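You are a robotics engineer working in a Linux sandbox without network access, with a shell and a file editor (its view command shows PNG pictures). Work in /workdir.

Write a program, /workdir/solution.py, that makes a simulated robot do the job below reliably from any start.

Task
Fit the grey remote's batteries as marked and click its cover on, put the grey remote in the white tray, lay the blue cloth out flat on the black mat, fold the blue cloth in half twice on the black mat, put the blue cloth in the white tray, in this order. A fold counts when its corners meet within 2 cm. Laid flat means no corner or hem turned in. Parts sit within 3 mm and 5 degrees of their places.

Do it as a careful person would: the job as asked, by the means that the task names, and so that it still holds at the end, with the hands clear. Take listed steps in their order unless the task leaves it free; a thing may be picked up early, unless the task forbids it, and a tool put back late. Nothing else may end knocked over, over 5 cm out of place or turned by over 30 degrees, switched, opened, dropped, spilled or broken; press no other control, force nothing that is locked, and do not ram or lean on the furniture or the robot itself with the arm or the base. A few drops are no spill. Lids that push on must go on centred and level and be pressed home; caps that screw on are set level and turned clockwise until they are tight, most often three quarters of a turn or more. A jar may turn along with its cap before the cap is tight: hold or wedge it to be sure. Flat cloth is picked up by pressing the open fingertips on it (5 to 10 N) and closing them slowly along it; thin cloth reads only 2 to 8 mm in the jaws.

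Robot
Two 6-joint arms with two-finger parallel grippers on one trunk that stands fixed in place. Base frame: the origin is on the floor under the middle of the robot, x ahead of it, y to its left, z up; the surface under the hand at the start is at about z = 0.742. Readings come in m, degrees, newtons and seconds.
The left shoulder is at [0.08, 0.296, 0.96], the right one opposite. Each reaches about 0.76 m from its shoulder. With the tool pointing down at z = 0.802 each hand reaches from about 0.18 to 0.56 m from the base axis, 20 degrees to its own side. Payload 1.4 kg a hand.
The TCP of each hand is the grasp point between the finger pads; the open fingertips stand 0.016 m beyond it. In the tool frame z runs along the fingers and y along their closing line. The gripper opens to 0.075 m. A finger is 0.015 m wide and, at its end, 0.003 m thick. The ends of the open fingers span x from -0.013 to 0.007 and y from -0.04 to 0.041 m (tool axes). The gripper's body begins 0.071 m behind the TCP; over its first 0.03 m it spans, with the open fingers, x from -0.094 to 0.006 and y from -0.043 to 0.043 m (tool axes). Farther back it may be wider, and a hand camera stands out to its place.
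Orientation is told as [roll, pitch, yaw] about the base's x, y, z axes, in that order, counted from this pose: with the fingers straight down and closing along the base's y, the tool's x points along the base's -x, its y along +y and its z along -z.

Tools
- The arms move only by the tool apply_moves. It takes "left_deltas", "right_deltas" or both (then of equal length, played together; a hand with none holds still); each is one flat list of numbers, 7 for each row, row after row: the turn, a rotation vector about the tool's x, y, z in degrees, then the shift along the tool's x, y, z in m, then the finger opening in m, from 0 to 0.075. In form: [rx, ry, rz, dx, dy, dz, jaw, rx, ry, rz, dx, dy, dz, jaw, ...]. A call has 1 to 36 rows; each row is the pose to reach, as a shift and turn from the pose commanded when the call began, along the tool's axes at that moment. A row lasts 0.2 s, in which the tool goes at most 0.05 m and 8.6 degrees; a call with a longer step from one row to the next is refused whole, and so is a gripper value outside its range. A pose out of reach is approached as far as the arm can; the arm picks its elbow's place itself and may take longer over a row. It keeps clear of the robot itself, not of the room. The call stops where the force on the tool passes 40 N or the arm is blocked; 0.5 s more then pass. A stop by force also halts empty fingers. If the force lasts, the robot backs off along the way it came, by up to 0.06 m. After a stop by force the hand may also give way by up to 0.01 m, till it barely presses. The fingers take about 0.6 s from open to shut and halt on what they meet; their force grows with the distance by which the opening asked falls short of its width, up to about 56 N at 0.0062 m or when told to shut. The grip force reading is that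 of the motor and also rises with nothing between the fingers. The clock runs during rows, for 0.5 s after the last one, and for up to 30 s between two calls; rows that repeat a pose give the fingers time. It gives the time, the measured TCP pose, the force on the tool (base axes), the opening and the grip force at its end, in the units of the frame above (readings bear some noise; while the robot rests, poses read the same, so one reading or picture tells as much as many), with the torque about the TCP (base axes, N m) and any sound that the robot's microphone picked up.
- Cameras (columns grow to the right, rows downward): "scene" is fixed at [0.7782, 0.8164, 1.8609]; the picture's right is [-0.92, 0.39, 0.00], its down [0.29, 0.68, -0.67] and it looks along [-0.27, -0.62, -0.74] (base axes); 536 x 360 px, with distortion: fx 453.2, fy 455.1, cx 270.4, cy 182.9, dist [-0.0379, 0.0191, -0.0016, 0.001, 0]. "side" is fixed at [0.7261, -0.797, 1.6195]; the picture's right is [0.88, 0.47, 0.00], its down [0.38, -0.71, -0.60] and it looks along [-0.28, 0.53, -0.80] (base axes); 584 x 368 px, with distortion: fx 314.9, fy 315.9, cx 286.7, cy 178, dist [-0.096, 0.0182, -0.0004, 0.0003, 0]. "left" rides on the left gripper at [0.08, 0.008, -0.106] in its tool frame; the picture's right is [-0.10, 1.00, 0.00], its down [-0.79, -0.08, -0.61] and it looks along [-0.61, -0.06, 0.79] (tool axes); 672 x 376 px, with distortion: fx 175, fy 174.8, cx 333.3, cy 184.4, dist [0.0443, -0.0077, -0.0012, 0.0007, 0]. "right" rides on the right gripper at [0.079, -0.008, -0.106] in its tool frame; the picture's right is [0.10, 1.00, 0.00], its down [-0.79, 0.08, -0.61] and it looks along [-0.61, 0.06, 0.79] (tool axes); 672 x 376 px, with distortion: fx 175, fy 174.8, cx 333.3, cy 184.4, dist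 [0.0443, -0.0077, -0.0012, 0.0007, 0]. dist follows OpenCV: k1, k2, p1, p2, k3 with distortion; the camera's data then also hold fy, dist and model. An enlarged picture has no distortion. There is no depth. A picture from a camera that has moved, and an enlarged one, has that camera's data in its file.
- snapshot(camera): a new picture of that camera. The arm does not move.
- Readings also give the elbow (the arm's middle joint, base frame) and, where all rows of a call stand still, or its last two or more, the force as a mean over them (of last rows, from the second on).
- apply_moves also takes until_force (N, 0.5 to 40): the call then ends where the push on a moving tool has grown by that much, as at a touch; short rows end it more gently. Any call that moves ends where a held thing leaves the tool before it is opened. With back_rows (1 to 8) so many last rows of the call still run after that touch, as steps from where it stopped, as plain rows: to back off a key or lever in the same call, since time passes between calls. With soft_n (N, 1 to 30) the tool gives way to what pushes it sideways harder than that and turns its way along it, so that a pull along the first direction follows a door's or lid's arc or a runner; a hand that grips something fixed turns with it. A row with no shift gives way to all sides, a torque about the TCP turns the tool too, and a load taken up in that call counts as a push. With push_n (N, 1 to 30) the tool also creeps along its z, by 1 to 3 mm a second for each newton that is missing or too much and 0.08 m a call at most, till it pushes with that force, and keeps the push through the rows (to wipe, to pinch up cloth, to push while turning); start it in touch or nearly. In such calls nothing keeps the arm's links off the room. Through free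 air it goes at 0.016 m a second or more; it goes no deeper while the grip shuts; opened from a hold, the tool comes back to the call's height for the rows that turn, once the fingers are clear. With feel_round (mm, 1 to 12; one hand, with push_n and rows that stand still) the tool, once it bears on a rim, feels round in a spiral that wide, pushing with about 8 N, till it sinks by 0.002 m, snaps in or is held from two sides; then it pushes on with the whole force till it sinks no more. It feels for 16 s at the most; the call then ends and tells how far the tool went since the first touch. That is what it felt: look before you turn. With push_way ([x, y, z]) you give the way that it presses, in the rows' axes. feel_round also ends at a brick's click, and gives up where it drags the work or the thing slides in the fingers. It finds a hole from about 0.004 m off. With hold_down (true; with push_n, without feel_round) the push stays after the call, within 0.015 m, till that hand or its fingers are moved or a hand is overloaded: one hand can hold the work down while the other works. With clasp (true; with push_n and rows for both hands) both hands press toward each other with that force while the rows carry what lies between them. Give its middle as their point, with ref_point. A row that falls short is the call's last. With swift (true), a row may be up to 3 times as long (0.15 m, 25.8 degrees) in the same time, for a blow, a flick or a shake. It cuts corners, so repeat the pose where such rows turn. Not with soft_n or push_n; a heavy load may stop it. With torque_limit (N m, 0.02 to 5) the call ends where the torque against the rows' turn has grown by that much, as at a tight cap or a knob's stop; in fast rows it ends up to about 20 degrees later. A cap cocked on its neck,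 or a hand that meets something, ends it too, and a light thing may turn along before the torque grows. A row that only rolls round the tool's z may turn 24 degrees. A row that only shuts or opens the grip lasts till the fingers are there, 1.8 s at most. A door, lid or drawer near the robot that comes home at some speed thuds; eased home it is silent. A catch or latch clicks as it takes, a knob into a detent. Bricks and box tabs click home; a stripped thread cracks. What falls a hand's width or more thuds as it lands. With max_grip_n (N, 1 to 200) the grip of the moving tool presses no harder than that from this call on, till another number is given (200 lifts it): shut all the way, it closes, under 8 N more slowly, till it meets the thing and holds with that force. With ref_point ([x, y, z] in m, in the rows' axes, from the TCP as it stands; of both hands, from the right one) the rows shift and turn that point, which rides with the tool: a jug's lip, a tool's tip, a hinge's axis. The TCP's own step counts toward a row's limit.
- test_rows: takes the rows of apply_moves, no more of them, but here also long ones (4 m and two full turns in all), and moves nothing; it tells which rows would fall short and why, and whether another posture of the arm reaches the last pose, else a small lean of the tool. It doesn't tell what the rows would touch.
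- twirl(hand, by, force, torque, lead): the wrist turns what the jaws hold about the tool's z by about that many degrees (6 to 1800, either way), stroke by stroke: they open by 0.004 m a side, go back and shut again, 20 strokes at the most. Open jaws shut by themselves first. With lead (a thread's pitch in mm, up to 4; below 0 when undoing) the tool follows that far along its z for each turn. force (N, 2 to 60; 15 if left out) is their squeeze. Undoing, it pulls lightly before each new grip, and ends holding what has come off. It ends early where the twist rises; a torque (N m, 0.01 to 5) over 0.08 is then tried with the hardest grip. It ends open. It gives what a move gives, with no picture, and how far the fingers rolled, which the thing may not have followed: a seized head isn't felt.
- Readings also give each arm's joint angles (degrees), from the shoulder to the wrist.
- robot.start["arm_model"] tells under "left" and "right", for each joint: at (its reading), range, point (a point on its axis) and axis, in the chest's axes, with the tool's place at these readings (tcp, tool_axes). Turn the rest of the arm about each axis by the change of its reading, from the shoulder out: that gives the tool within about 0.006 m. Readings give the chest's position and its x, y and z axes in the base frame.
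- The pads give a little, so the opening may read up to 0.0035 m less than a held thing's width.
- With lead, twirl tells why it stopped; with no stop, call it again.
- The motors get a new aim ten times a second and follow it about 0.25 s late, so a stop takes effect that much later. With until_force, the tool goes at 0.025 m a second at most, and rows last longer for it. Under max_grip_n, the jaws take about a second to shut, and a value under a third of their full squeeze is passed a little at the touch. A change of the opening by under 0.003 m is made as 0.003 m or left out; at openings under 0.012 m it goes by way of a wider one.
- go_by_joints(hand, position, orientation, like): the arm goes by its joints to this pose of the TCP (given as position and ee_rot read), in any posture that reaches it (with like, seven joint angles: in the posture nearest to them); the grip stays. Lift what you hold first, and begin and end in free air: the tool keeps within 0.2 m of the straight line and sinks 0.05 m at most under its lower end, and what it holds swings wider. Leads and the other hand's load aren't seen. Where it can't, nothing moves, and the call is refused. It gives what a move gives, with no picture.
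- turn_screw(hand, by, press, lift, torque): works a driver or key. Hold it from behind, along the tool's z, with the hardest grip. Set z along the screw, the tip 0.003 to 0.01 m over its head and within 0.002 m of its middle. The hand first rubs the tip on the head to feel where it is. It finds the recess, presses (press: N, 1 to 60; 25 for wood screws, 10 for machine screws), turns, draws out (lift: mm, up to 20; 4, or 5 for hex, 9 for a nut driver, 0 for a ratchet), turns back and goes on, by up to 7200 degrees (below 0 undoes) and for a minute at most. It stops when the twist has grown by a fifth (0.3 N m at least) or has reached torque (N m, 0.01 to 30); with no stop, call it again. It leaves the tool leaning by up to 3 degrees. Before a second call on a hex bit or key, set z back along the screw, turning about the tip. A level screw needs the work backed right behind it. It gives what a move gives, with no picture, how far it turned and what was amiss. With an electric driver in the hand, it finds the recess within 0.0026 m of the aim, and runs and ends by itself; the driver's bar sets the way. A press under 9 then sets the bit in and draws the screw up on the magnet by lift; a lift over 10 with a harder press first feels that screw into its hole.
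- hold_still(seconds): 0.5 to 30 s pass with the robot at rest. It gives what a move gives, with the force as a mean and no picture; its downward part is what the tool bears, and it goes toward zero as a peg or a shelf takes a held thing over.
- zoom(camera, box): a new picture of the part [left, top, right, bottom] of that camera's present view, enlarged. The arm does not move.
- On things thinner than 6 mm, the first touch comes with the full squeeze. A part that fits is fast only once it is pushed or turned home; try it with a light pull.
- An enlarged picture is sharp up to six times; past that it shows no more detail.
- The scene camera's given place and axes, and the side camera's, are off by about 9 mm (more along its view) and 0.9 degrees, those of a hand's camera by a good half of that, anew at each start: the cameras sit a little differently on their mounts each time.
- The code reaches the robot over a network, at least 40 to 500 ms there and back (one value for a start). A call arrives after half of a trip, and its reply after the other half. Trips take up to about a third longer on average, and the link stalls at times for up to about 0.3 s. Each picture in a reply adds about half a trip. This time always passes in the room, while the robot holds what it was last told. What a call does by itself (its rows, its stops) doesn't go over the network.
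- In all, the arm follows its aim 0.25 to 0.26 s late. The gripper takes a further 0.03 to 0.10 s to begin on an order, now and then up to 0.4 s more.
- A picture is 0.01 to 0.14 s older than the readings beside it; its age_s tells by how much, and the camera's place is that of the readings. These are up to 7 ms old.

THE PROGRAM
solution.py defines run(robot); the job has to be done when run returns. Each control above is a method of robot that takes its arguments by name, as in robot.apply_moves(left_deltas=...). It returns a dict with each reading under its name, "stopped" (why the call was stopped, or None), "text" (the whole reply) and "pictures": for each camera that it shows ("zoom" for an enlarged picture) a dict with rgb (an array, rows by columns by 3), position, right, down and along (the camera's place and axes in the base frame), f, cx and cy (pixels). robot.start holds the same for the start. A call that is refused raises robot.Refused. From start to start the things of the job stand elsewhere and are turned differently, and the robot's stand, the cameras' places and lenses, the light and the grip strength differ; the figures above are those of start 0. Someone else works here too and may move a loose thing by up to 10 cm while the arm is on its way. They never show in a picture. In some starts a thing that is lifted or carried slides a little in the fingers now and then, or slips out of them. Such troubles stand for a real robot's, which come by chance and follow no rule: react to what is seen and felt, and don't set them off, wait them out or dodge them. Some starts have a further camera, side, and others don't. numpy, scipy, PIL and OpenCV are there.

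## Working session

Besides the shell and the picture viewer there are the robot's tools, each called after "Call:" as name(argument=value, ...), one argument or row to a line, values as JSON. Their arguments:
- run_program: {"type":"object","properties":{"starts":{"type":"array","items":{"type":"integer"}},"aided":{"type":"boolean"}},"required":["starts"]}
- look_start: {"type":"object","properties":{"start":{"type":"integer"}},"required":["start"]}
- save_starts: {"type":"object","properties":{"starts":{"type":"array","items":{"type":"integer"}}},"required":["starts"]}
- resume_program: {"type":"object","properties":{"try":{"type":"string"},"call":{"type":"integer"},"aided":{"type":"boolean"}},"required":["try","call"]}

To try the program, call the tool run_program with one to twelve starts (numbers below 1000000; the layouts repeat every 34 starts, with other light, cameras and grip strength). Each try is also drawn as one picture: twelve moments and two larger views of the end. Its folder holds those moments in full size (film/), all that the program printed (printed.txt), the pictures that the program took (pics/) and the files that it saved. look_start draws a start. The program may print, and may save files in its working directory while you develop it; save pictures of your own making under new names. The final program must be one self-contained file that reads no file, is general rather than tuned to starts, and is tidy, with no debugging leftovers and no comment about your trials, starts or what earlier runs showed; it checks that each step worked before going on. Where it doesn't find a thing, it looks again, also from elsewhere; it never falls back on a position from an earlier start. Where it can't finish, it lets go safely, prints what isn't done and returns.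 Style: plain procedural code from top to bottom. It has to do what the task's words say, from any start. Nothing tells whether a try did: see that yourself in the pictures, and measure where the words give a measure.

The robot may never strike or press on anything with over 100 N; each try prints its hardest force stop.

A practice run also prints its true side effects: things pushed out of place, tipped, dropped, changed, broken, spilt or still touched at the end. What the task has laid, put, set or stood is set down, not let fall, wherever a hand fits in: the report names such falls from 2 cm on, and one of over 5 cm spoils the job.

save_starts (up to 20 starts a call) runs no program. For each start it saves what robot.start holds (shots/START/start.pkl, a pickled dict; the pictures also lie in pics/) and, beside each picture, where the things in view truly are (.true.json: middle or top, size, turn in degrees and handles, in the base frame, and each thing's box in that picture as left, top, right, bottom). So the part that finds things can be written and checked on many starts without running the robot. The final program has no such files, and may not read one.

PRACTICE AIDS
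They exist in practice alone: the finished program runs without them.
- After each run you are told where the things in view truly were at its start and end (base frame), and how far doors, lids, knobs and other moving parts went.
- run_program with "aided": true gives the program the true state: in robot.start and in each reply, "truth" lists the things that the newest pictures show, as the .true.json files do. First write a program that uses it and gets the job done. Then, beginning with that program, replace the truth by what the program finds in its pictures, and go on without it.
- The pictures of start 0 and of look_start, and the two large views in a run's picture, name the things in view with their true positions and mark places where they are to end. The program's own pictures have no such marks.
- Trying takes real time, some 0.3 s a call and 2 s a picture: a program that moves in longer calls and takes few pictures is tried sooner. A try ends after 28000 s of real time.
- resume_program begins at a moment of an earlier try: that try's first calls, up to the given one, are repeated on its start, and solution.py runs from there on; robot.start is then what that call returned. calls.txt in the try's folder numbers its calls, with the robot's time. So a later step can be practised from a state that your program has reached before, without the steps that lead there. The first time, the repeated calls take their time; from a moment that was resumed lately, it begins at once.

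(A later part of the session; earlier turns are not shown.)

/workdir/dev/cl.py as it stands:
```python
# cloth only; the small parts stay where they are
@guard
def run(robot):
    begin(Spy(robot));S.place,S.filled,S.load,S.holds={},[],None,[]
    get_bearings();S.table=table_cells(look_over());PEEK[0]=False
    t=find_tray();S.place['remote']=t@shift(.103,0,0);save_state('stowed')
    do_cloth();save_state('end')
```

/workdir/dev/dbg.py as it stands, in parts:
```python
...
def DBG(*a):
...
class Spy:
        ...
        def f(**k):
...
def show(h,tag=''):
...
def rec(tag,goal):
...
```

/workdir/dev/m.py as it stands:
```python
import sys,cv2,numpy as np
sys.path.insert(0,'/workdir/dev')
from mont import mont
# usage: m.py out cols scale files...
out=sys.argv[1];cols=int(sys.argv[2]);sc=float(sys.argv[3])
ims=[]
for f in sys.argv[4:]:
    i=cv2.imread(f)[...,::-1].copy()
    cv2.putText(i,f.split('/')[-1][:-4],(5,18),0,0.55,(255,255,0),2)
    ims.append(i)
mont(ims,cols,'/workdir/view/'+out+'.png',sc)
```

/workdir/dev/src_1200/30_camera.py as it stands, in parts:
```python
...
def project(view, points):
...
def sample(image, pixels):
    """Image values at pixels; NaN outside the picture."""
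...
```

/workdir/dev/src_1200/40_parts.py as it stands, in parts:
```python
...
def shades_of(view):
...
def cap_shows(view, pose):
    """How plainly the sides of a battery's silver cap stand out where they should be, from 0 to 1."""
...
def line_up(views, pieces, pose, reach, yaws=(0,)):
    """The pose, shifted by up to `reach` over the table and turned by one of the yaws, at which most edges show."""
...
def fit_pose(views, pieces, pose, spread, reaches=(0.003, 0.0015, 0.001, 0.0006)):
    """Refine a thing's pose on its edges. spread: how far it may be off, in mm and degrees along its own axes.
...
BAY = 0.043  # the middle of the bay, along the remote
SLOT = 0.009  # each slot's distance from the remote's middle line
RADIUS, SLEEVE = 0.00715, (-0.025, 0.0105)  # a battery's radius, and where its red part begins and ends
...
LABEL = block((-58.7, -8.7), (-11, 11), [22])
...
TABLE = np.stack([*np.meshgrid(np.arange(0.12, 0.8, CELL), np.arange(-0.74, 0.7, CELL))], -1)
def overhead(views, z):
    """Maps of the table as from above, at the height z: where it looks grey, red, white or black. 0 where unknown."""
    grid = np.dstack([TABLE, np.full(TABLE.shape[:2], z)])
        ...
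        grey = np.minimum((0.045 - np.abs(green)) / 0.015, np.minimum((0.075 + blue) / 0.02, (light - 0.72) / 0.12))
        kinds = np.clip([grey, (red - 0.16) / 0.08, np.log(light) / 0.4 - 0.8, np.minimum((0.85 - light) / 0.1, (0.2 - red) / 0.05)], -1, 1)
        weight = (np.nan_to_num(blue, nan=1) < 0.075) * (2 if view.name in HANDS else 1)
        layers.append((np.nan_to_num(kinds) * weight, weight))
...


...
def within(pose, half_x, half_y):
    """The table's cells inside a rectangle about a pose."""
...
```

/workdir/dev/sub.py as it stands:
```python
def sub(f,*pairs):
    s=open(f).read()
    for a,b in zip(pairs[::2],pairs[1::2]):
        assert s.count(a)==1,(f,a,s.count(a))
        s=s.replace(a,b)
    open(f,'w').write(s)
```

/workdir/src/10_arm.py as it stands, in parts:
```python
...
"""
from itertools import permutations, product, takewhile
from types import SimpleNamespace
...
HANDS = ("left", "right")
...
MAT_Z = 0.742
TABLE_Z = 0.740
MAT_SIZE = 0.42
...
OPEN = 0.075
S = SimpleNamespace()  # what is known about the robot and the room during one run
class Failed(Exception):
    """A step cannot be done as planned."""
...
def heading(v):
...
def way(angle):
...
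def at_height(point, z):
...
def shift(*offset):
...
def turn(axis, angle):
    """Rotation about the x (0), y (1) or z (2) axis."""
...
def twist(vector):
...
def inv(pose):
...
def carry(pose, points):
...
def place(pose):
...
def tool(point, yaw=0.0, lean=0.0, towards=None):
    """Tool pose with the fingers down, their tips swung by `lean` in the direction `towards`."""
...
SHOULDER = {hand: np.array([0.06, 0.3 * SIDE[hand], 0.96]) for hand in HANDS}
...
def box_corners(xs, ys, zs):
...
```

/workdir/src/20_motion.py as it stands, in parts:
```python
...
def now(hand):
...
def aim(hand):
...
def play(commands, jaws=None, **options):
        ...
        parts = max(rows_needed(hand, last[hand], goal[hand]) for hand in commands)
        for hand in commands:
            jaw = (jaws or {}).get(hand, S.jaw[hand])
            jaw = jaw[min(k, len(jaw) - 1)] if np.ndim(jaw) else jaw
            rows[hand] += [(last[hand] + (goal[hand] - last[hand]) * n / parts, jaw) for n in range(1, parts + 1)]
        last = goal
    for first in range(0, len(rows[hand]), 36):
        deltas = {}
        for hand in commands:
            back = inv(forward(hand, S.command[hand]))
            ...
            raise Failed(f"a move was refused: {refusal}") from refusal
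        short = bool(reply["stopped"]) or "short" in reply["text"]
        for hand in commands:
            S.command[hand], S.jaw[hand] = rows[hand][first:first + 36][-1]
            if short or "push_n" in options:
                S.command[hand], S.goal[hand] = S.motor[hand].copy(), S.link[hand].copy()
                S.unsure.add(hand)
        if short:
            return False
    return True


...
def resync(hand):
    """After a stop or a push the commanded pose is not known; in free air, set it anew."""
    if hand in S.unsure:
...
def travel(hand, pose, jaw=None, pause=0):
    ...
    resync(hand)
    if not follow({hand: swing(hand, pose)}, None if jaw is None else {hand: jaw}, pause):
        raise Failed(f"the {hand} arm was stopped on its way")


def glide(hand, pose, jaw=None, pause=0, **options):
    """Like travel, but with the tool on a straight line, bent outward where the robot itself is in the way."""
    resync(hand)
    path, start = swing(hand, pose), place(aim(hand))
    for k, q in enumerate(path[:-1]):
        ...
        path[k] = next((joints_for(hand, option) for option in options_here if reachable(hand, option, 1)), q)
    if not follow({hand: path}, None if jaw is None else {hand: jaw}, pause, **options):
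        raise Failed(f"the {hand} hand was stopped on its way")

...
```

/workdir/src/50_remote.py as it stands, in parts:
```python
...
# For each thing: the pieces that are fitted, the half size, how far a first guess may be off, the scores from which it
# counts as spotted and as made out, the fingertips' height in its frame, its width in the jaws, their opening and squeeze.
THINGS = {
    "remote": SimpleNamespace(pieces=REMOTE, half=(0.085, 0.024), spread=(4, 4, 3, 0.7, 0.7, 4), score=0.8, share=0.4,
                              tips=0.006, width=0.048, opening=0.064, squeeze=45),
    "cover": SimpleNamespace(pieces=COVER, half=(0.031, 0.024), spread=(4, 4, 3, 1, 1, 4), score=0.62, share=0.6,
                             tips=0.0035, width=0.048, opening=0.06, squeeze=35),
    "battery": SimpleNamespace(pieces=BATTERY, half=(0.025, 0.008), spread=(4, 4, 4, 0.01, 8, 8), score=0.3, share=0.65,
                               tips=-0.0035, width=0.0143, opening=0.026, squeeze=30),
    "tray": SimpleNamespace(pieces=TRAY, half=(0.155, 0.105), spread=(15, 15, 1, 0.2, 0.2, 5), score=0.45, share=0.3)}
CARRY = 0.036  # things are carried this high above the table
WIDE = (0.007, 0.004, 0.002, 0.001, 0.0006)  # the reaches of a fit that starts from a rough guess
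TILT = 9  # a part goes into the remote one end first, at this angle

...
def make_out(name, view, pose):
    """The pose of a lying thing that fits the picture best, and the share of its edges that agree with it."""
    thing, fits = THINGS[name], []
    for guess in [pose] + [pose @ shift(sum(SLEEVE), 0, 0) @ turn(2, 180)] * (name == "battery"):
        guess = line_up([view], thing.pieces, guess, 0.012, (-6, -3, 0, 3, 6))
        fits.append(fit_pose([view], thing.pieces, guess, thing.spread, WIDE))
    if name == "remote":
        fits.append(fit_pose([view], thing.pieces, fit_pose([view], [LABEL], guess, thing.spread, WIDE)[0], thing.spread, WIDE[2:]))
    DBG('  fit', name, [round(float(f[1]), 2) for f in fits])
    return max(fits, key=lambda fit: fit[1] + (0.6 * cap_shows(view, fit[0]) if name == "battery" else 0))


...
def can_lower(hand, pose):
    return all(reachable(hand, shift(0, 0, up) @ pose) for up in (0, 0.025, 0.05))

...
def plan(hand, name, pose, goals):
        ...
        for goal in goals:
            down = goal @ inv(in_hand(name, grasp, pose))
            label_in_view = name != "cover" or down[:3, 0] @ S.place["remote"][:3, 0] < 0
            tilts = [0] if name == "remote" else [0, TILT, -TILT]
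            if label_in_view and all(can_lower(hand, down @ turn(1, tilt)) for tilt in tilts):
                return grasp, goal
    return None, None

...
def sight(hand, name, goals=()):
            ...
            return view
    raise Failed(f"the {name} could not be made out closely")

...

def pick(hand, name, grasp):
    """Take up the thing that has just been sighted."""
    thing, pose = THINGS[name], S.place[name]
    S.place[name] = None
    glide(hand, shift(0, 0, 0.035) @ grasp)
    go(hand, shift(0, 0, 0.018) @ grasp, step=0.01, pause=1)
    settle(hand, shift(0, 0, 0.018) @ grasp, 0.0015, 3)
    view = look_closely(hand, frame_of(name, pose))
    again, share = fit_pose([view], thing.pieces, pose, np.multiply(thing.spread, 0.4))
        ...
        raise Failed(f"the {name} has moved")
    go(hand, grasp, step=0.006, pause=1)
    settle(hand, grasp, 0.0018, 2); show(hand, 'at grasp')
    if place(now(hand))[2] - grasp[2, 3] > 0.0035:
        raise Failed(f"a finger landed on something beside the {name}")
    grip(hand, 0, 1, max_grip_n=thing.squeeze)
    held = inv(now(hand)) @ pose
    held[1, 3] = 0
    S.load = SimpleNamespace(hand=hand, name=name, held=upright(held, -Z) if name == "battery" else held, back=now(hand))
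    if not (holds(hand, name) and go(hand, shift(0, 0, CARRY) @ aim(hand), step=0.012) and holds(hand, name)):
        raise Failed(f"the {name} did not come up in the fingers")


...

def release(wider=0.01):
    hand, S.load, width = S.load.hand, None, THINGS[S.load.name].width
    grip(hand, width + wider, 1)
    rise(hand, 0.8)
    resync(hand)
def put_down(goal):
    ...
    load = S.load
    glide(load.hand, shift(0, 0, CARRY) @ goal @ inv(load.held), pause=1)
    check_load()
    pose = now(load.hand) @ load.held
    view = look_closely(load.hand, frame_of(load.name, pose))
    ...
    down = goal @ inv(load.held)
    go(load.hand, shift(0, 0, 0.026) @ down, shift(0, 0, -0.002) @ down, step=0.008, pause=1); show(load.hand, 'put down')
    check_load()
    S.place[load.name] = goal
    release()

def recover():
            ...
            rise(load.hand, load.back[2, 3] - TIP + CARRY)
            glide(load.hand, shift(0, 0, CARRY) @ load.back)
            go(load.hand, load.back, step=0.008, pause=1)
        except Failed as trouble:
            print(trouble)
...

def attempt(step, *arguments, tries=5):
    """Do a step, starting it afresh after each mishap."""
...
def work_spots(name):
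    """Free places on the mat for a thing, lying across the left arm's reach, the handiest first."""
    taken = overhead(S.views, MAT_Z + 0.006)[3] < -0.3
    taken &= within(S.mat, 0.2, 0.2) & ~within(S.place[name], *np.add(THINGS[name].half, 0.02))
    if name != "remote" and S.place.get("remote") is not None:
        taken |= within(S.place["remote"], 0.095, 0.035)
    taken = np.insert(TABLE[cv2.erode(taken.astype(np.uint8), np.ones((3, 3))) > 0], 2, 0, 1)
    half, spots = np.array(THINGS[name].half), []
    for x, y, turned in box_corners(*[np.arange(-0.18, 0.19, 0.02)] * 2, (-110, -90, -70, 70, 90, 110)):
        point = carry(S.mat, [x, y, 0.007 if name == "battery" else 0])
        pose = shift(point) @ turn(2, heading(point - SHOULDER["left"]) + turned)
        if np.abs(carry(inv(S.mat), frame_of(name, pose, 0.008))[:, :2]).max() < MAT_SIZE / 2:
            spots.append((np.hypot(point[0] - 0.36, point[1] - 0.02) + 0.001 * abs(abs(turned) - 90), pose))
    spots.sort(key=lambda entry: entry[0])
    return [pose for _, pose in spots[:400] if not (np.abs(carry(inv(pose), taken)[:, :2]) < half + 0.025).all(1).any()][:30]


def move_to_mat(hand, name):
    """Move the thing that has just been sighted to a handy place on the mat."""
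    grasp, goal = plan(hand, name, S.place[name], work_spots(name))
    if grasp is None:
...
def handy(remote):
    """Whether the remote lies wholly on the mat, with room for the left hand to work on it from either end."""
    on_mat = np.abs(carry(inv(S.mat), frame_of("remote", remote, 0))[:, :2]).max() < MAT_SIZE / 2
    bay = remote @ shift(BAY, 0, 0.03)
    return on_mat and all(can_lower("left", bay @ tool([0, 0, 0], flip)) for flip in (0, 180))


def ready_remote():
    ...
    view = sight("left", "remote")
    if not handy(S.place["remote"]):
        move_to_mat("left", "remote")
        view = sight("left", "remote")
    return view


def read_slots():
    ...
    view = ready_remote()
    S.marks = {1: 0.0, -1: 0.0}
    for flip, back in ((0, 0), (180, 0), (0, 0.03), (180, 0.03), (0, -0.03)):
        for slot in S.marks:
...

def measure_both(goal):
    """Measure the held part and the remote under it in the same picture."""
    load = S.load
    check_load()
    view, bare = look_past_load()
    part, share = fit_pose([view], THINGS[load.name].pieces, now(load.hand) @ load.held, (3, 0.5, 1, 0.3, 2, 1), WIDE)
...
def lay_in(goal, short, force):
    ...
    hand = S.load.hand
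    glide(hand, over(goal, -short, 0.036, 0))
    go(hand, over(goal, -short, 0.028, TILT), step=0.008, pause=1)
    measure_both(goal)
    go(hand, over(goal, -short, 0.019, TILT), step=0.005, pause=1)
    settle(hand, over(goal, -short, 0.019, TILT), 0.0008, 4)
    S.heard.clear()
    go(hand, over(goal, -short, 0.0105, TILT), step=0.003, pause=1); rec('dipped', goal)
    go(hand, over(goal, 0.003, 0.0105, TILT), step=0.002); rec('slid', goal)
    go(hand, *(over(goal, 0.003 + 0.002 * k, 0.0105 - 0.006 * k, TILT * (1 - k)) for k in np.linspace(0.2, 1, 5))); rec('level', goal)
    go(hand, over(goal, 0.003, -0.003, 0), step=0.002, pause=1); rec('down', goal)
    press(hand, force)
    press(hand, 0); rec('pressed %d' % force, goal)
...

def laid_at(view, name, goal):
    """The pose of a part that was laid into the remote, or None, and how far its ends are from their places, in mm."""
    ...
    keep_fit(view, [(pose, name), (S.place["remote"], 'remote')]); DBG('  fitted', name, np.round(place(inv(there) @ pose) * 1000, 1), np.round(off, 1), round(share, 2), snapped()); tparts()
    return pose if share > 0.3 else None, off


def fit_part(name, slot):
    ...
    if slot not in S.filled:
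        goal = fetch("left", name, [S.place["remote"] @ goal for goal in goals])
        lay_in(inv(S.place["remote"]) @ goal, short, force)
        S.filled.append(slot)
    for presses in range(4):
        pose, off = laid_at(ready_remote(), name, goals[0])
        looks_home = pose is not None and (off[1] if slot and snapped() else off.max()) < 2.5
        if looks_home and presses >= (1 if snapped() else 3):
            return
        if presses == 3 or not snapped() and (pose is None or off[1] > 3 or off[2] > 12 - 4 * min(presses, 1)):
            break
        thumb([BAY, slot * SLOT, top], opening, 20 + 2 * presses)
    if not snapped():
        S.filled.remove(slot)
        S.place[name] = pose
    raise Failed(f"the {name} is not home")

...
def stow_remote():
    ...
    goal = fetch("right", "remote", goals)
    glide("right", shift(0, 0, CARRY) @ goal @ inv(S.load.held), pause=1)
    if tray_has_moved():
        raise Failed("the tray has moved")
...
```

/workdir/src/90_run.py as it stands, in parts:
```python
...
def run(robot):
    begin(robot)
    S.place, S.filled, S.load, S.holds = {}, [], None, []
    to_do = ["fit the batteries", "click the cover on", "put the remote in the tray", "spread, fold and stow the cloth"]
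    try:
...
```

```bash
cd /workdir; cp -r src dev/src_1330; cat > dev/e14.py <<'E'
from sub import sub
sub('../src/20_motion.py',
'''        short = bool(reply["stopped"]) or "short" in reply["text"]
        for hand in commands:
            S.command[hand], S.jaw[hand] = rows[hand][first:first + 36][-1]
            if short or "push_n" in options:
                S.command[hand], S.goal[hand] = S.motor[hand].copy(), S.link[hand].copy()
                S.unsure.add(hand)
        if short:
            return False
''','''        for hand in commands:
            S.command[hand], S.jaw[hand] = rows[hand][first:first + 36][-1]
        if reply["stopped"] or "short" in reply["text"]:
            for hand in HANDS if reply["stopped"] else commands:  # a stop drops what both arms were told
                S.command[hand], S.goal[hand] = S.motor[hand].copy(), S.link[hand].copy()
                S.unsure.add(hand)
            return False
''',
'"""After a stop or a push the commanded pose','"""After a stop the commanded pose',
'''def glide(hand, pose, jaw=None, pause=0, **options):''','''def glide(hand, pose, jaw=None, pause=0, step=0.04):''',
'''path, start = swing(hand, pose), place(aim(hand))''','''path, start = swing(hand, pose, step=step), place(aim(hand))''',
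'''{hand: jaw}, pause, **options):
        raise Failed(f"the {hand} hand was stopped on its way")''','''{hand: jaw}, pause):
        raise Failed(f"the {hand} hand was stopped on its way")''')
sub('../src/40_parts.py',
'where it looks grey, red, white or black. 0 where unknown.','where it looks grey, red, white or bare. 0 where unknown.',
'''        kinds = np.clip([grey, (red - 0.16) / 0.08, np.log(light) / 0.4 - 0.8, np.minimum((0.85 - light) / 0.1, (0.2 - red) / 0.05)], -1, 1)
''','''        bare = np.maximum(np.minimum((0.85 - light) / 0.1, (0.2 - red) / 0.05), (green - 0.045) / 0.015)
        kinds = np.clip([grey, (red - 0.16) / 0.08, np.log(light) / 0.4 - 0.8, bare], -1, 1)
''')
sub('../src/50_remote.py',
'''# counts as spotted and as made out, the fingertips' height in its frame, its width in the jaws, their opening and squeeze.''',
'''# counts as spotted and as made out, the fingertips' height in its frame, its width in the jaws, their opening and squeeze,
# and how it may lie on other things after a fall (height and pitch).''',
'''tips=0.006, width=0.048, opening=0.064, squeeze=45),''','''tips=0.006, width=0.048, opening=0.07, squeeze=45, perches=((0.012, 8), (0.012, -8), (0.022, 15), (0.022, -15))),''',
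'''tips=0.0035, width=0.048, opening=0.06, squeeze=35),''','''tips=0.0035, width=0.048, opening=0.064, squeeze=35, perches=((0.008, 12), (0.008, -12))),''',
'''opening=0.026, squeeze=30),''','''opening=0.026, squeeze=30, perches=((0.008, 0), (0.015, 0), (0.023, 0))),''',
'''CARRY = 0.036  # things are carried this high above the table
''','''CARRY = 0.036  # things are carried this high above the table
SLOW = 0.014  # and by steps of this length
''',
'''    thing, fits = THINGS[name], []
    for guess in [pose] + [pose @ shift(sum(SLEEVE), 0, 0) @ turn(2, 180)] * (name == "battery"):
        guess = line_up([view], thing.pieces, guess, 0.012, (-6, -3, 0, 3, 6))
        fits.append(fit_pose([view], thing.pieces, guess, thing.spread, WIDE))
    if name == "remote":
        fits.append(fit_pose([view], thing.pieces, fit_pose([view], [LABEL], guess, thing.spread, WIDE)[0], thing.spread, WIDE[2:]))
    DBG('  fit', name, [round(float(f[1]), 2) for f in fits])
    return max(fits, key=lambda fit: fit[1] + (0.6 * cap_shows(view, fit[0]) if name == "battery" else 0))
''','''    thing, fits, sight_line = THINGS[name], [], place(view.pose) - place(pose)
    for up, pitch in ((0, 0), *(thing.perches if name in S.fallen else ())):
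        spread = np.maximum(thing.spread, (4, 4, 4, 0, 5, 4) if up else 0)
        perched = shift(up * (Z + sight_line / sight_line[2]) / 2) @ pose @ turn(1, pitch)
        for guess in [perched] + [perched @ shift(sum(SLEEVE), 0, 0) @ turn(2, 180)] * (name == "battery"):
            guess = line_up([view], thing.pieces, guess, 0.012, (-6, -3, 0, 3, 6))
            fits.append((*fit_pose([view], thing.pieces, guess, spread, WIDE), up))
        if name == "remote":
            fits.append((*fit_pose([view], thing.pieces, fit_pose([view], [LABEL], guess, spread, WIDE)[0], spread, WIDE[2:]), up))
    DBG('  fit', name, [round(float(f[1]), 2) for f in fits])
    return max(fits, key=lambda fit: fit[1] - 0.05 * (fit[2] > 0) + (0.6 * cap_shows(view, fit[0]) if name == "battery" else 0))[:2]
''',
'''for up in (0, 0.025, 0.05))''','''for up in (0, 0.02, 0.04))''',
'''            down = goal @ inv(in_hand(name, grasp, pose))
            label_in_view = name != "cover" or down[:3, 0] @ S.place["remote"][:3, 0] < 0
            tilts = [0] if name == "remote" else [0, TILT, -TILT]
            if label_in_view and all(can_lower(hand, down @ turn(1, tilt)) for tilt in tilts):
                return grasp, goal
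''','''            down, remote = goal @ inv(in_hand(name, grasp, pose)), S.place["remote"]
            if name != "remote" and np.linalg.norm(carry(inv(remote), place(goal)) - BAY * X) < 0.02:
                tilted = shift(place(goal) + 0.03 * Z) @ twist(TILT * remote[:3, 1]) @ shift(-place(goal)) @ down
                label_hidden = name == "cover" and down[:3, 0] @ remote[:3, 0] > 0
                if label_hidden or not reachable(hand, tilted):
                    continue
            if can_lower(hand, down):
                return grasp, goal
''',
'''def pick(hand, name, grasp):
    """Take up the thing that has just been sighted."""
    thing, pose = THINGS[name], S.place[name]
    S.place[name] = None
    glide(hand, shift(0, 0, 0.035) @ grasp)
    go(hand, shift(0, 0, 0.018) @ grasp, step=0.01, pause=1)
    settle(hand, shift(0, 0, 0.018) @ grasp, 0.0015, 3)
''','''def hover(hand, grasp, opening):
    glide(hand, shift(0, 0, 0.035) @ grasp, opening)
    go(hand, shift(0, 0, 0.018) @ grasp, step=0.01, pause=1)
    settle(hand, shift(0, 0, 0.018) @ grasp, 0.0015, 3)
    if np.linalg.norm((place(now(hand)) - place(grasp))[:2]) > 0.004:
        S.unsure.add(hand)
        raise Failed(f"the {hand} hand does not get to its place")


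def seize(hand, name, pose, grasp, lift):
    """Lower the hovering hand round a thing, close the fingers and lift it."""
    lowered = go(hand, grasp, step=0.005, pause=1)
    if lowered:
        settle(hand, grasp, 0.0018, 2); show(hand, 'at grasp')
    if not lowered or place(now(hand))[2] - grasp[2, 3] > 0.0035:
        raise Failed(f"a finger landed on something beside the {name}")
    grip(hand, 0, 1, max_grip_n=THINGS[name].squeeze)
    held = inv(now(hand)) @ pose
    held[1, 3] = 0
    S.load = SimpleNamespace(hand=hand, name=name, held=upright(held, -Z) if name == "battery" else held, back=now(hand))
    if not (holds(hand, name) and go(hand, shift(0, 0, lift) @ aim(hand), step=0.01) and holds(hand, name)):
        raise Failed(f"the {name} did not come up in the fingers")


def pick(hand, name, grasp, lift=CARRY):
    """Take up the thing that has just been sighted, after a last look at it."""
    thing, pose = THINGS[name], S.place[name]
    S.place[name] = None
    hover(hand, grasp, thing.opening)
''',
'''    go(hand, grasp, step=0.006, pause=1)
    settle(hand, grasp, 0.0018, 2); show(hand, 'at grasp')
    if place(now(hand))[2] - grasp[2, 3] > 0.0035:
        raise Failed(f"a finger landed on something beside the {name}")
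    grip(hand, 0, 1, max_grip_n=thing.squeeze)
    held = inv(now(hand)) @ pose
    held[1, 3] = 0
    S.load = SimpleNamespace(hand=hand, name=name, held=upright(held, -Z) if name == "battery" else held, back=now(hand))
    if not (holds(hand, name) and go(hand, shift(0, 0, CARRY) @ aim(hand), step=0.012) and holds(hand, name)):
        raise Failed(f"the {name} did not come up in the fingers")
''','''    better = shift(at_height(place(again) - place(pose), 0) * (share > thing.share))
    seize(hand, name, better @ pose, better @ grasp, lift)
''',
'''def release(wider=0.01):
    hand, S.load, width = S.load.hand, None, THINGS[S.load.name].width
    grip(hand, width + wider, 1)
''','''def move_load(*poses, step, pause=0):
    go(S.load.hand, *poses, step=step, pause=pause)
    check_load()


def carry_to(pose):
    try:
        glide(S.load.hand, pose, pause=1, step=SLOW)
    finally:
        check_load()


def release(wider=0.01):
    hand, name, S.load = S.load.hand, S.load.name, None
    if not holds(hand, name):
        S.fallen.add(name)
    grip(hand, THINGS[name].width + wider, 1)
''',
'''    glide(load.hand, shift(0, 0, CARRY) @ goal @ inv(load.held), pause=1)
    check_load()
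''','''    carry_to(shift(0, 0, CARRY) @ goal @ inv(load.held))
''',
'''    go(load.hand, shift(0, 0, 0.026) @ down, shift(0, 0, -0.002) @ down, step=0.008, pause=1); show(load.hand, 'put down')
    check_load()
    S.place[load.name] = goal
''','''    move_load(shift(0, 0, 0.026) @ down, shift(0, 0, -0.002) @ down, step=0.008, pause=1); show(load.hand, 'put down')
    S.place[load.name] = goal
    S.fallen.discard(load.name)
''',
'''            glide(load.hand, shift(0, 0, CARRY) @ load.back)
            go(load.hand, load.back, step=0.008, pause=1)
''','''            carry_to(shift(0, 0, CARRY) @ load.back)
            move_load(load.back, step=0.008, pause=1)
''',
'tries=5):','tries=8):',
'''    """Free places on the mat for a thing, lying across the left arm's reach, the handiest first."""
    taken = overhead(S.views, MAT_Z + 0.006)[3] < -0.3
    taken &= within(S.mat, 0.2, 0.2) & ~within(S.place[name], *np.add(THINGS[name].half, 0.02))
''','''    """Free places for a thing, on the mat or beside it, lying across the left arm's reach, the handiest first."""
    bare = overhead(S.views, MAT_Z + 0.006)[3]
    taken = np.where(within(S.mat, 0.22, 0.22), bare < -0.3, (bare < 0.1) | ~S.table)
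    taken &= ~within(S.place[name], *np.add(THINGS[name].half, 0.02))
''',
'''    taken = np.insert(TABLE[cv2.erode(taken.astype(np.uint8), np.ones((3, 3))) > 0], 2, 0, 1)
    half, spots = np.array(THINGS[name].half), []
    for x, y, turned in box_corners(*[np.arange(-0.18, 0.19, 0.02)] * 2, (-110, -90, -70, 70, 90, 110)):
        point = carry(S.mat, [x, y, 0.007 if name == "battery" else 0])
        pose = shift(point) @ turn(2, heading(point - SHOULDER["left"]) + turned)
        if np.abs(carry(inv(S.mat), frame_of(name, pose, 0.008))[:, :2]).max() < MAT_SIZE / 2:
            spots.append((np.hypot(point[0] - 0.36, point[1] - 0.02) + 0.001 * abs(abs(turned) - 90), pose))
    spots.sort(key=lambda entry: entry[0])
    return [pose for _, pose in spots[:400] if not (np.abs(carry(inv(pose), taken)[:, :2]) < half + 0.025).all(1).any()][:30]


def move_to_mat(hand, name):
    """Move the thing that has just been sighted to a handy place on the mat."""
''','''    taken = np.insert(TABLE[::2, ::2][cv2.erode(taken.astype(np.uint8), np.ones((3, 3)))[::2, ::2] > 0], 2, 0, 1)
    half, spots = np.array(THINGS[name].half), []
    for x, y, turned in box_corners(np.arange(0.24, 0.53, 0.02), np.arange(-0.14, 0.3, 0.02), (-110, -90, -70, 70, 90, 110)):
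        pose = shift(x, y, 0) @ turn(2, heading([x, y, 0] - SHOULDER["left"]) + turned)
        on_mat = (np.abs(carry(inv(S.mat), frame_of(name, pose, 0.008))[:, :2]) < MAT_SIZE / 2).all(1)
        if on_mat.all() or not on_mat.any():
            pose[2, 3] = (MAT_Z if on_mat.all() else TABLE_Z) + RADIUS * (name == "battery")
            spots.append((np.hypot(x - 0.36, y - 0.02) + 0.001 * abs(abs(turned) - 90) + 0.05 * ~on_mat.all(), pose))
    spots.sort(key=lambda entry: entry[0])
    free = (pose for _, pose in spots if not (np.abs(carry(inv(pose), taken)[:, :2]) < half + 0.025).all(1).any())
    return list(islice((pose for pose in free if name != "remote" or handy(pose)), 30))


def move_nearer(hand, name):
    """Move the thing that has just been sighted to a handy place."""
''',
'''        move_to_mat(hand, name)
''','''        move_nearer(hand, name)
''',
'''    """Whether the remote lies wholly on the mat, with room for the left hand to work on it from either end."""
    on_mat = np.abs(carry(inv(S.mat), frame_of("remote", remote, 0))[:, :2]).max() < MAT_SIZE / 2
    bay = remote @ shift(BAY, 0, 0.03)
    return on_mat and all(can_lower("left", bay @ tool([0, 0, 0], flip)) for flip in (0, 180))
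''','''    """Whether the remote lies level, with room for the left hand to work on its bay from either end."""
    bay = remote @ shift(BAY, 0, 0.03)
    level = remote[2, 2] > np.cos(np.radians(4)) and remote[2, 3] < MAT_Z + 0.008
    return level and all(can_lower("left", bay @ turn(1, tilt) @ tool([0, 0, 0], flip)) for flip in (0, 180) for tilt in (0, TILT))
''',
'''    if not handy(S.place["remote"]):
        move_to_mat("left", "remote")
        view = sight("left", "remote")
    return view
''','''    on_mat = np.abs(carry(inv(S.mat), frame_of("remote", S.place["remote"], 0))[:, :2]).max() < MAT_SIZE / 2
    if not (handy(S.place["remote"]) and (on_mat or S.marks)):
        move_nearer("left", "remote")
        view = sight("left", "remote")
    return view


def lift_cover_off(spotted):
    """Take the cover off the remote, where it is hard to see, and put it down by itself."""
    x, y, _ = spotted
    pose = S.place["remote"] @ (shift(np.clip(x, 0.035, 0.051), y / 2, 0.0115) if 0.008 < x < 0.078 else shift(x, y / 2, 0.022))
    grasp, goal = plan("left", "cover", pose, work_spots("cover"))
    if grasp is None:
        raise Failed("there is no free place for the cover")
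    S.place["cover"] = None
    rise("left", 0.82)
    hover("left", grasp, OPEN)
    seize("left", "cover", pose, grasp, CARRY - 0.012)
    put_down(goal)


def draw_remote_away(point):
    """Slide the remote away from a point, holding it by the end that is farther from there."""
    sight("left", "remote")
    remote = S.place["remote"]
    local = carry(inv(remote), point)
    away = heading(remote[:3, :3] @ (np.clip(local, [-0.06, 0, 0], [0.06, 0, 0]) - local))
    grasp = first(grasps("left", "remote", remote @ shift(-0.045 if local[0] > -0.01 else 0.05, 0, 0)), "the remote cannot be taken")
    steps = [shift(0.05 * way(away + turned)) for turned in (0, 25, -25, 50, -50)]
    step = first((step for step in sorted(steps, key=lambda step: not handy(step @ remote)) if can_lower("left", step @ grasp)), "the remote is hemmed in")
    pick("left", "remote", grasp, 0.002)
    move_load(step @ aim("left"), step @ shift(0, 0, -0.002) @ aim("left"), step=0.006, pause=1)
    S.place["remote"] = step @ remote
    release()


def separate(name):
    """Make room for the fingers, if a part has come to lie on the remote or against it."""
    thing = THINGS[name]
    if S.place.get(name) is None:
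        search("left", name)
    if name == "battery" and name in S.fallen:
        sight("left", name)
    local = inv(S.place["remote"]) @ S.place[name]
    fingers = carry(local, box_corners(np.linspace(-0.03, 0.03, 5), np.linspace(-1, 1, 5) * (thing.opening / 2 + 0.01), [0]))
    on_top = (np.abs(place(local)[:2]) < [0.085, 0.018]).all(); DBG('  separate', np.round(place(local) * 1000))
    if on_top and name == "cover":
        lift_cover_off(place(local))
    elif not on_top and (np.abs(fingers[:, :2]) < THINGS["remote"].half).all(1).any():
        point = place(S.place.pop(name))
        draw_remote_away(point)
        ready_remote()
''',
'''    S.marks = {1: 0.0, -1: 0.0}
    for flip''','''    S.marks = {1: 0.0, -1: 0.0}
    for flip''',
'''    glide(hand, over(goal, -short, 0.036, 0))
    go(hand, over(goal, -short, 0.028, TILT), step=0.008, pause=1)
    measure_both(goal)
    go(hand, over(goal, -short, 0.019, TILT), step=0.005, pause=1)
    settle(hand, over(goal, -short, 0.019, TILT), 0.0008, 4)
    S.heard.clear()
    go(hand, over(goal, -short, 0.0105, TILT), step=0.003, pause=1); rec('dipped', goal)
    go(hand, over(goal, 0.003, 0.0105, TILT), step=0.002); rec('slid', goal)
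    go(hand, *(over(goal, 0.003 + 0.002 * k, 0.0105 - 0.006 * k, TILT * (1 - k)) for k in np.linspace(0.2, 1, 5))); rec('level', goal)
    go(hand, over(goal, 0.003, -0.003, 0), step=0.002, pause=1); rec('down', goal)
''','''    carry_to(over(goal, -short, 0.028, 0))
    move_load(over(goal, -short, 0.028, TILT), step=0.008, pause=1)
    measure_both()
    move_load(over(goal, -short, 0.019, TILT), step=0.005, pause=1)
    settle(hand, over(goal, -short, 0.019, TILT), 0.0008, 4)
    check_load()
    move_load(over(goal, -short, 0.0105, TILT), step=0.003, pause=1); rec('dipped', goal)
    move_load(over(goal, 0.003, 0.0105, TILT), step=0.002); rec('slid', goal)
    move_load(*(over(goal, 0.003 + 0.002 * k, 0.0105 - 0.006 * k, TILT * (1 - k)) for k in np.linspace(0.2, 1, 5)), step=0.03); rec('level', goal)
    move_load(over(goal, 0.003, -0.003, 0), step=0.002, pause=1); rec('down', goal)
''',
'''def measure_both(goal):
    """Measure the held part and the remote under it in the same picture."""
    load = S.load
    check_load()
''','''def measure_both():
    """Measure the held part and the remote under it in the same picture."""
    load = S.load
''',
'''def laid_at(view, name, goal):''','''def looks_filled(view, name, pose):
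    """Whether red shows only where it should with a part at this pose: on a battery's minus half, and nowhere on the cover."""
    def red_share(xs, ys, z):
        return (sample(shades_of(view).red, project(view, carry(pose, box_corners(xs, ys, [z])))) > 0.14).mean()

    if name == "cover":
        return red_share(np.linspace(-0.02, 0.02, 9), (-SLOT, SLOT), 0.009) < 0.15
    minus, plus = (red_share(np.linspace(0.015, 0.02, 4) * end, np.linspace(-0.005, 0.005, 7), 0.006) for end in (-1, 1)); DBG('  red', round(minus, 2), round(plus, 2))
    return minus > plus + 0.25


def laid_at(view, name, goal):''',
'''    return pose if share > 0.3 else None, off
''','''    return pose if share > 0.3 and looks_filled(view, name, pose) else None, off
''',
'''        goal = fetch("left", name, [S.place["remote"] @ goal for goal in goals])
        lay_in(inv(S.place["remote"]) @ goal, short, force)
        S.filled.append(slot)
''','''        separate(name)
        goal = fetch("left", name, [S.place["remote"] @ goal for goal in goals])
        S.heard.clear()
        try:
            lay_in(shift(0, S.aside.pop(slot, 0), 0) @ inv(S.place["remote"]) @ goal, short, force)
        except Failed as trouble:
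            if not S.load or holds("left", name):
                raise
            print(f"{trouble}; looking whether it has fallen into its place"); DBG('MISHAP', trouble)
            release()
        S.filled.append(slot)
''',
'''        if looks_home and presses >= (1 if snapped() else 3):
            return
''','''        if looks_home and presses >= (1 if snapped() else 3):
            return S.fallen.discard(name)
''',
'''    if not snapped():
        S.filled.remove(slot)
        S.place[name] = pose
''','''    if slot or not snapped():
        if pose is not None and name not in S.fallen:
            S.aside[slot] = -0.6 * np.clip(carry(inv(S.place["remote"]), place(pose))[1] - slot * SLOT, -0.003, 0.003)
        S.filled.remove(slot)
        S.fallen.add(name)
        S.place[name] = pose
''',
'''    glide("right", shift(0, 0, CARRY) @ goal @ inv(S.load.held), pause=1)
''','''    carry_to(shift(0, 0, CARRY) @ goal @ inv(S.load.held))
''')
sub('../src/10_arm.py','import permutations,','import islice, permutations,')
sub('../src/90_run.py','''    S.place, S.filled, S.load, S.holds = {}, [], None, []
''','''    S.place, S.marks, S.aside, S.filled, S.fallen, S.load, S.holds = {}, {}, {}, [], set(), None, []
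''')
sub('cl.py','S.place,S.filled,S.load,S.holds={},[],None,[]','S.place,S.filled,S.load,S.holds,S.fallen={},[],None,[],set()')
E
cd dev && python3 e14.py && cd .. && grep -n "move_to_mat\|S.marks" src/*.py
```

```text
src/50_remote.py:333:    return shift(BAY, slot * SLOT, SEAT) @ turn(2, 0 if S.marks[slot] > 0 else 180)
src/50_remote.py:347:    if not (handy(S.place["remote"]) and (on_mat or S.marks)):
src/50_remote.py:403:    S.marks = {1: 0.0, -1: 0.0}
src/50_remote.py:405:        for slot in S.marks:
src/50_remote.py:406:            S.marks[slot] += read_marks(view, S.place["remote"], slot)
src/50_remote.py:407:        DBG('marks', S.marks)
src/50_remote.py:408:        if min(np.abs(list(S.marks.values()))) > 0.12:
src/90_run.py:38:    S.place, S.marks, S.aside, S.filled, S.fallen, S.load, S.holds = {}, {}, {}, [], set(), None, []
```

```bash
cd /workdir; cat > dev/e15.py <<'E'
from sub import sub
sub('../src/50_remote.py',
'''    raise Failed(f"the {name} could not be made out closely")''','''    S.fallen.add(name)
    raise Failed(f"the {name} could not be made out closely")''',
'''        raise Failed(f"a finger landed on something beside''','''        S.fallen.add(name)
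        raise Failed(f"a finger landed on something beside''',
'''with room for the left hand to work on its bay from either end."""''','''where the left hand can work on its bay from either end and the right one can take it."""''',
'''    return level and all(can_lower("left", bay @ turn(1, tilt) @ tool([0, 0, 0], flip)) for flip in (0, 180) for tilt in (0, TILT))
''','''    workable = all(can_lower("left", bay @ turn(1, tilt) @ tool([0, 0, 0], flip)) for flip in (0, 180) for tilt in (0, TILT))
    return level and workable and next(grasps("right", "remote", remote), None) is not None
''')
E
cd dev && python3 e15.py && cd ..; for s in 37 38 40 41; do echo == $s; awk '/STATE fold0/{f=1} f' runs/101_start$s/log.txt | grep -E '\[\[|nip|hem' | grep -v 'bottom' | sed -E 's/^\[ *([0-9]+)\|[ 0-9]+\]//; s/ +/ /g; s/, /,/g; s/open [0-9.]+ //' | grep -v 'hung\|draped\|lifted\|pinned\|swept' | cut -c1-130; done
```

```text
== 37
 nip left 0.04 gap 0.0019 in -5 up -3
 nip right 0.04 gap 0.0021 in 1 up -1
 taken [[607,88,1],[361,78,51],[352,-190,37],[626,-192,5]] top 51 d [251,269,276,281,379,381]
 placed [[335,102,2],[340,90,37],[352,-178,30],[335,-198,13]] top 37 d [31,37,268,282,289,300]
 now [[334,103,1],[323,102,13],[317,-186,27],[333,-201,9]] top 27 d [16,28,288,291,303,304]
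 nip right 0.04 gap 0.0023 in 5 up -2
 taken [[347,73,37],[335,60,48],[317,-187,26],[333,-201,9]] top 48 d [21,27,249,262,264,276]
 hem 0.037 left [327. 102. 744.] right [ 337. -200. 744.] end [ 369. -152. 744.]
 placed [[363,-164,35],[348,-177,36],[319,-189,28],[332,-203,8]] top 44 d [20,28,32,41,51,57]
 off [[359,-189,13],[342,-199,15],[321,-189,30],[331,-203,6]] top 40 d [15,20,28,30,32,42]
 stroked [[352,-202,17],[340,-201,9],[321,-196,26],[328,-204,1]] top 40 d [14,15,26,27,29,33]
 stroked [[367,-202,11],[345,-203,10],[329,-202,25],[329,-205,3]] top 36 d [18,22,22,22,39,40]
 stroked [[356,-202,13],[341,-206,8],[322,-208,18],[327,-209,1]] top 36 d [16,16,18,22,32,35]
 now [[356,-202,14],[341,-206,8],[322,-208,18],[327,-209,1]] top 35 d [16,17,18,22,33,35]
 nip right 0.075 gap 0.0046 in 0 up -3
 taken [[346,-189,33],[338,-199,36],[325,-206,32],[332,-211,17]] top 44 d [13,15,17,23,27,31]
 placed [[432,-528,32],[422,-536,34],[408,-542,30],[414,-547,16]] top 42 d [13,16,16,23,28,31]
 off [[434,-542,22],[426,-545,22],[407,-543,24],[410,-546,3]] top 32 d [9,19,21,25,27,31]
 splayed [[444,-558,14],[433,-561,12],[409,-555,14],[414,-564,3]] top 20 d [12,15,21,25,33,35]
== 38
 nip left 0.04 gap 0.0021 in -4 up -3
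 nip right 0.04 gap 0.0018 in -7 up -1
 taken [[614,122,1],[341,83,18],[358,-202,27],[639,-192,1]] top 32 d [276,282,286,315,406,413]
 placed [[332,118,8],[358,103,13],[325,-188,20],[317,-195,14]] top 24 d [12,30,293,300,306,313]
 now [[331,118,3],[336,104,3],[310,-189,5],[311,-196,4]] top 17 d [7,15,293,300,307,314]
 nip right 0.04 gap 0.0019 in -1 up 3
 taken [[336,102,15],[348,105,28],[295,-178,1],[311,-195,5]] top 37 d [18,24,283,289,297,302]
 hem 0.03 left [332. 117. 744.] right [ 314. -194. 744.] end [ 350. -156. 744.]
 placed [[331,-145,17],[340,-154,38],[295,-178,1],[311,-195,5]] top 38 d [24,25,51,54,59,63]
 off [[325,-155,22],[339,-176,21],[295,-178,1],[311,-195,5]] top 36 d [24,25,37,43,45,48]
 stroked [[322,-182,15],[318,-180,20],[295,-178,1],[311,-195,5]] top 36 d [7,20,22,24,30,31]
 stroked [[329,-182,9],[328,-173,12],[294,-178,1],[311,-195,5]] top 32 d [10,22,24,28,36,36]
 stroked [[323,-187,9],[324,-179,9],[294,-178,1],[311,-195,5]] top 28 d [8,15,21,24,31,31]
 now [[323,-187,9],[324,-179,9],[294,-178,1],[311,-195,5]] top 28 d [8,15,21,24,31,31]
 nip right 0.075 gap 0.0035 in 0 up -3
 taken [[319,-172,30],[324,-168,27],[307,-180,28],[307,-181,25]] top 39 d [3,7,15,16,21,21]
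 placed [[464,-503,28],[468,-499,25],[452,-513,27],[452,-514,23]] top 47 d [4,6,15,16,21,21]
 off [[458,-509,14],[462,-502,16],[442,-509,3],[454,-522,9]] top 42 d [7,14,19,19,22,25]
 splayed [[469,-530,10],[474,-523,10],[449,-525,6],[464,-537,7]] top 34 d [9,9,17,20,21,25]
== 40
 nip left 0.04 gap 0.0023 in -3 up -3
 nip right 0.04 gap 0.002 in 1 up -1
 taken [[625,51,1],[349,27,43],[344,-255,14],[636,-249,10]] top 43 d [280,284,292,300,400,415]
 placed [[327,49,10],[339,29,30],[366,-245,8],[337,-262,5]] top 30 d [31,34,276,292,297,311]
 now [[326,49,6],[331,33,24],[320,-252,3],[336,-262,4]] top 24 d [19,25,286,296,301,311]
 nip right 0.04 gap 0.0043 in 1 up -2
 taken [[330,18,23],[327,31,22],[320,-252,3],[336,-262,4]] top 32 d [13,19,271,281,284,294]
 hem 0.033 left [328. 48. 744.] right [ 324. -251. 744.] end [ 358. -209. 744.]
 placed [[336,-211,23],[332,-203,32],[319,-252,4],[336,-262,4]] top 47 d [13,20,48,54,58,65]
 off [[335,-243,20],[327,-248,13],[320,-256,1],[336,-263,4]] top 41 d [12,16,18,20,26,27]
 stroked [[334,-252,11],[325,-251,4],[319,-259,1],[335,-262,3]] top 39 d [10,11,13,15,16,19]
 stroked [[344,-251,10],[330,-253,4],[326,-264,3],[335,-262,3]] top 33 d [9,10,12,15,16,23]
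 stroked [[333,-250,9],[328,-254,3],[326,-266,1],[334,-263,2]] top 33 d [9,9,11,12,15,19]
 now [[333,-250,9],[328,-255,3],[326,-266,1],[334,-263,2]] top 32 d [9,9,10,11,15,19]
 nip right 0.075 gap 0.0051 in 0 up -2
 taken [[347,-242,49],[338,-250,36],[331,-258,33],[340,-252,34]] top 49 d [3,11,11,18,19,28]
 placed [[455,-550,49],[445,-558,35],[437,-565,32],[446,-560,33]] top 49 d [3,10,11,19,21,29]
 off [[448,-567,14],[441,-564,13],[429,-568,8],[437,-573,7]] top 34 d [8,9,12,14,14,20]
 splayed [[438,-557,12],[431,-557,12],[417,-554,4],[423,-559,4]] top 24 d [7,8,11,16,17,23]
== 41
 nip left 0.04 gap 0.0023 in 1 up -2
 nip right 0.04 gap 0.0017 in -5 up -1
 taken [[607,118,1],[336,92,46],[328,-188,19],[618,-197,4]] top 46 d [276,281,290,315,406,415]
 placed [[326,98,5],[344,84,35],[356,-200,17],[345,-198,1]] top 35 d [20,38,284,285,297,300]
 now [[326,98,5],[333,90,19],[330,-196,5],[345,-198,1]] top 22 d [16,18,286,289,294,297]
 nip right 0.04 gap 0.003 in 1 up -2
 taken [[335,72,20],[342,71,45],[330,-196,5],[344,-198,1]] top 45 d [15,26,268,270,271,273]
 hem 0.033 left [327. 97. 744.] right [ 332. -198. 744.] end [ 365. -155. 744.]
 placed [[346,-156,24],[352,-172,39],[322,-193,4],[345,-198,1]] top 39 d [23,24,47,48,48,51]
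 off [[335,-171,25],[351,-182,9],[321,-194,5],[345,-198,1]] top 33 d [19,25,25,33,34,37]
 stroked [[340,-188,26],[351,-183,8],[317,-198,2],[345,-198,1]] top 46 d [18,22,27,28,35,38]
 stroked [[344,-189,23],[357,-183,6],[326,-201,7],[345,-198,1]] top 39 d [20,20,22,24,27,36]
 stroked [[341,-193,18],[352,-180,7],[320,-203,2],[345,-198,1]] top 40 d [18,20,20,26,28,40]
 now [[341,-193,18],[352,-180,7],[320,-204,3],[345,-198,1]] top 40 d [18,20,20,26,28,40]
 nip right 0.075 gap 0.004 in 0 up -3
 taken [[352,-190,38],[360,-180,30],[335,-203,35],[346,-195,15]] top 48 d [15,22,24,24,25,34]
 placed [[410,-525,39],[420,-517,31],[390,-533,36],[403,-529,16]] top 49 d [15,22,24,24,26,34]
 off [[402,-532,19],[414,-517,16],[383,-530,12],[408,-531,3]] top 38 d [17,19,20,20,27,34]
 splayed [[407,-543,12],[414,-527,8],[382,-534,6],[411,-532,3]] top 27 d [8,15,18,27,29,33]
```

```bash
cd /workdir; for s in 37 38 40 41 42 44; do ls runs/101_start$s/m*.png | xargs -n1 basename | tr '\n' ' '; echo; grep -E 'SURVEY' runs/101_start$s/log.txt | tail -4 | cut -c1-32 | tr '\n' ' '; echo; done; ls runs/101_start38/pics | tail -5; ls runs/101_start38/pics | wc -l
```

```text
m016.png m017.png m018.png m019.png m020.png m021.png m022.png m023.png m025.png m026.png m027.png m028.png m029.png m030.png m031.png m032.png m033.png m034.png m035.png m037.png m038.png m039.png m040.png m041.png m042.png m043.png 
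[ 1130|2220] SURVEY 14 area 0.99 [ 1181|2275] SURVEY 15 area 0.97 [ 1240|2374] SURVEY 24 area 0.49 [ 1320|2555] SURVEY 36 area 0.26 
m009.png m010.png m011.png m012.png m013.png m014.png m015.png m016.png m018.png m019.png m020.png m021.png m022.png m023.png m024.png m025.png m026.png m027.png m028.png m030.png m031.png m032.png m033.png m034.png m035.png m036.png 
[  652|1193] SURVEY 7 area 1.02  [  682|1240] SURVEY 8 area 1.02  [  748|1412] SURVEY 17 area 0.52 [  840|1688] SURVEY 29 area 0.25 
m011.png m012.png m013.png m014.png m015.png m016.png m017.png m018.png m020.png m021.png m022.png m023.png m024.png m025.png m026.png m027.png m028.png m029.png m030.png m032.png m033.png m034.png m035.png m036.png m037.png m038.png 
[  729|1459] SURVEY 9 area 1.00  [  760|1510] SURVEY 10 area 1.01 [  826|1684] SURVEY 19 area 0.47 [  918|1939] SURVEY 31 area 0.24 
m010.png m011.png m012.png m013.png m014.png m015.png m016.png m017.png m019.png m020.png m021.png m022.png m023.png m024.png m025.png m026.png m027.png m028.png m029.png m031.png m032.png m033.png m034.png m035.png m036.png m037.png 
[  675|1228] SURVEY 8 area 0.99  [  704|1274] SURVEY 9 area 1.01  [  768|1426] SURVEY 18 area 0.50 [  852|1700] SURVEY 30 area 0.25 
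m012.png m013.png m014.png m015.png m016.png m017.png m018.png m019.png m021.png m022.png m023.png m024.png m025.png m027.png m028.png m029.png m030.png m031.png m032.png m033.png m034.png m035.png m036.png m037.png m039.png m040.png m042.png m043.png m045.png m046.png m048.png m049.png m050.png m051.png m052.png m053.png 
[ 1535|2666] SURVEY 54 area 0.21 [ 1576|2740] SURVEY 55 area 0.20 [ 1622|2811] SURVEY 56 area 0.18 [ 1700|2943] SURVEY 57 area 0.33 
m014.png m015.png m016.png m017.png m018.png m019.png m020.png m021.png m023.png m024.png m025.png m026.png m027.png m029.png m030.png m031.png m032.png m033.png 
[  976|2078] SURVEY 36 area 0.54 [ 1036|2227] SURVEY 37 area 0.59 [ 1094|2320] SURVEY 38 area 0.96 [ 1143|2368] SURVEY 39 area 0.78 
640_zoom.png
641_left.json
641_left.png
642_right.json
642_right.png
412
```

```bash
cd /workdir; python3 dev/m.py a 4 0.55 runs/101_start37/m02{5,6}.png runs/101_start38/m01{8,9}.png runs/101_start40/m02{0,1}.png runs/101_start41/m0{19,20}.png runs/101_start42/m02{1,2}.png runs/101_start44/m02{3,4}.png
```

```text
(no output)
```

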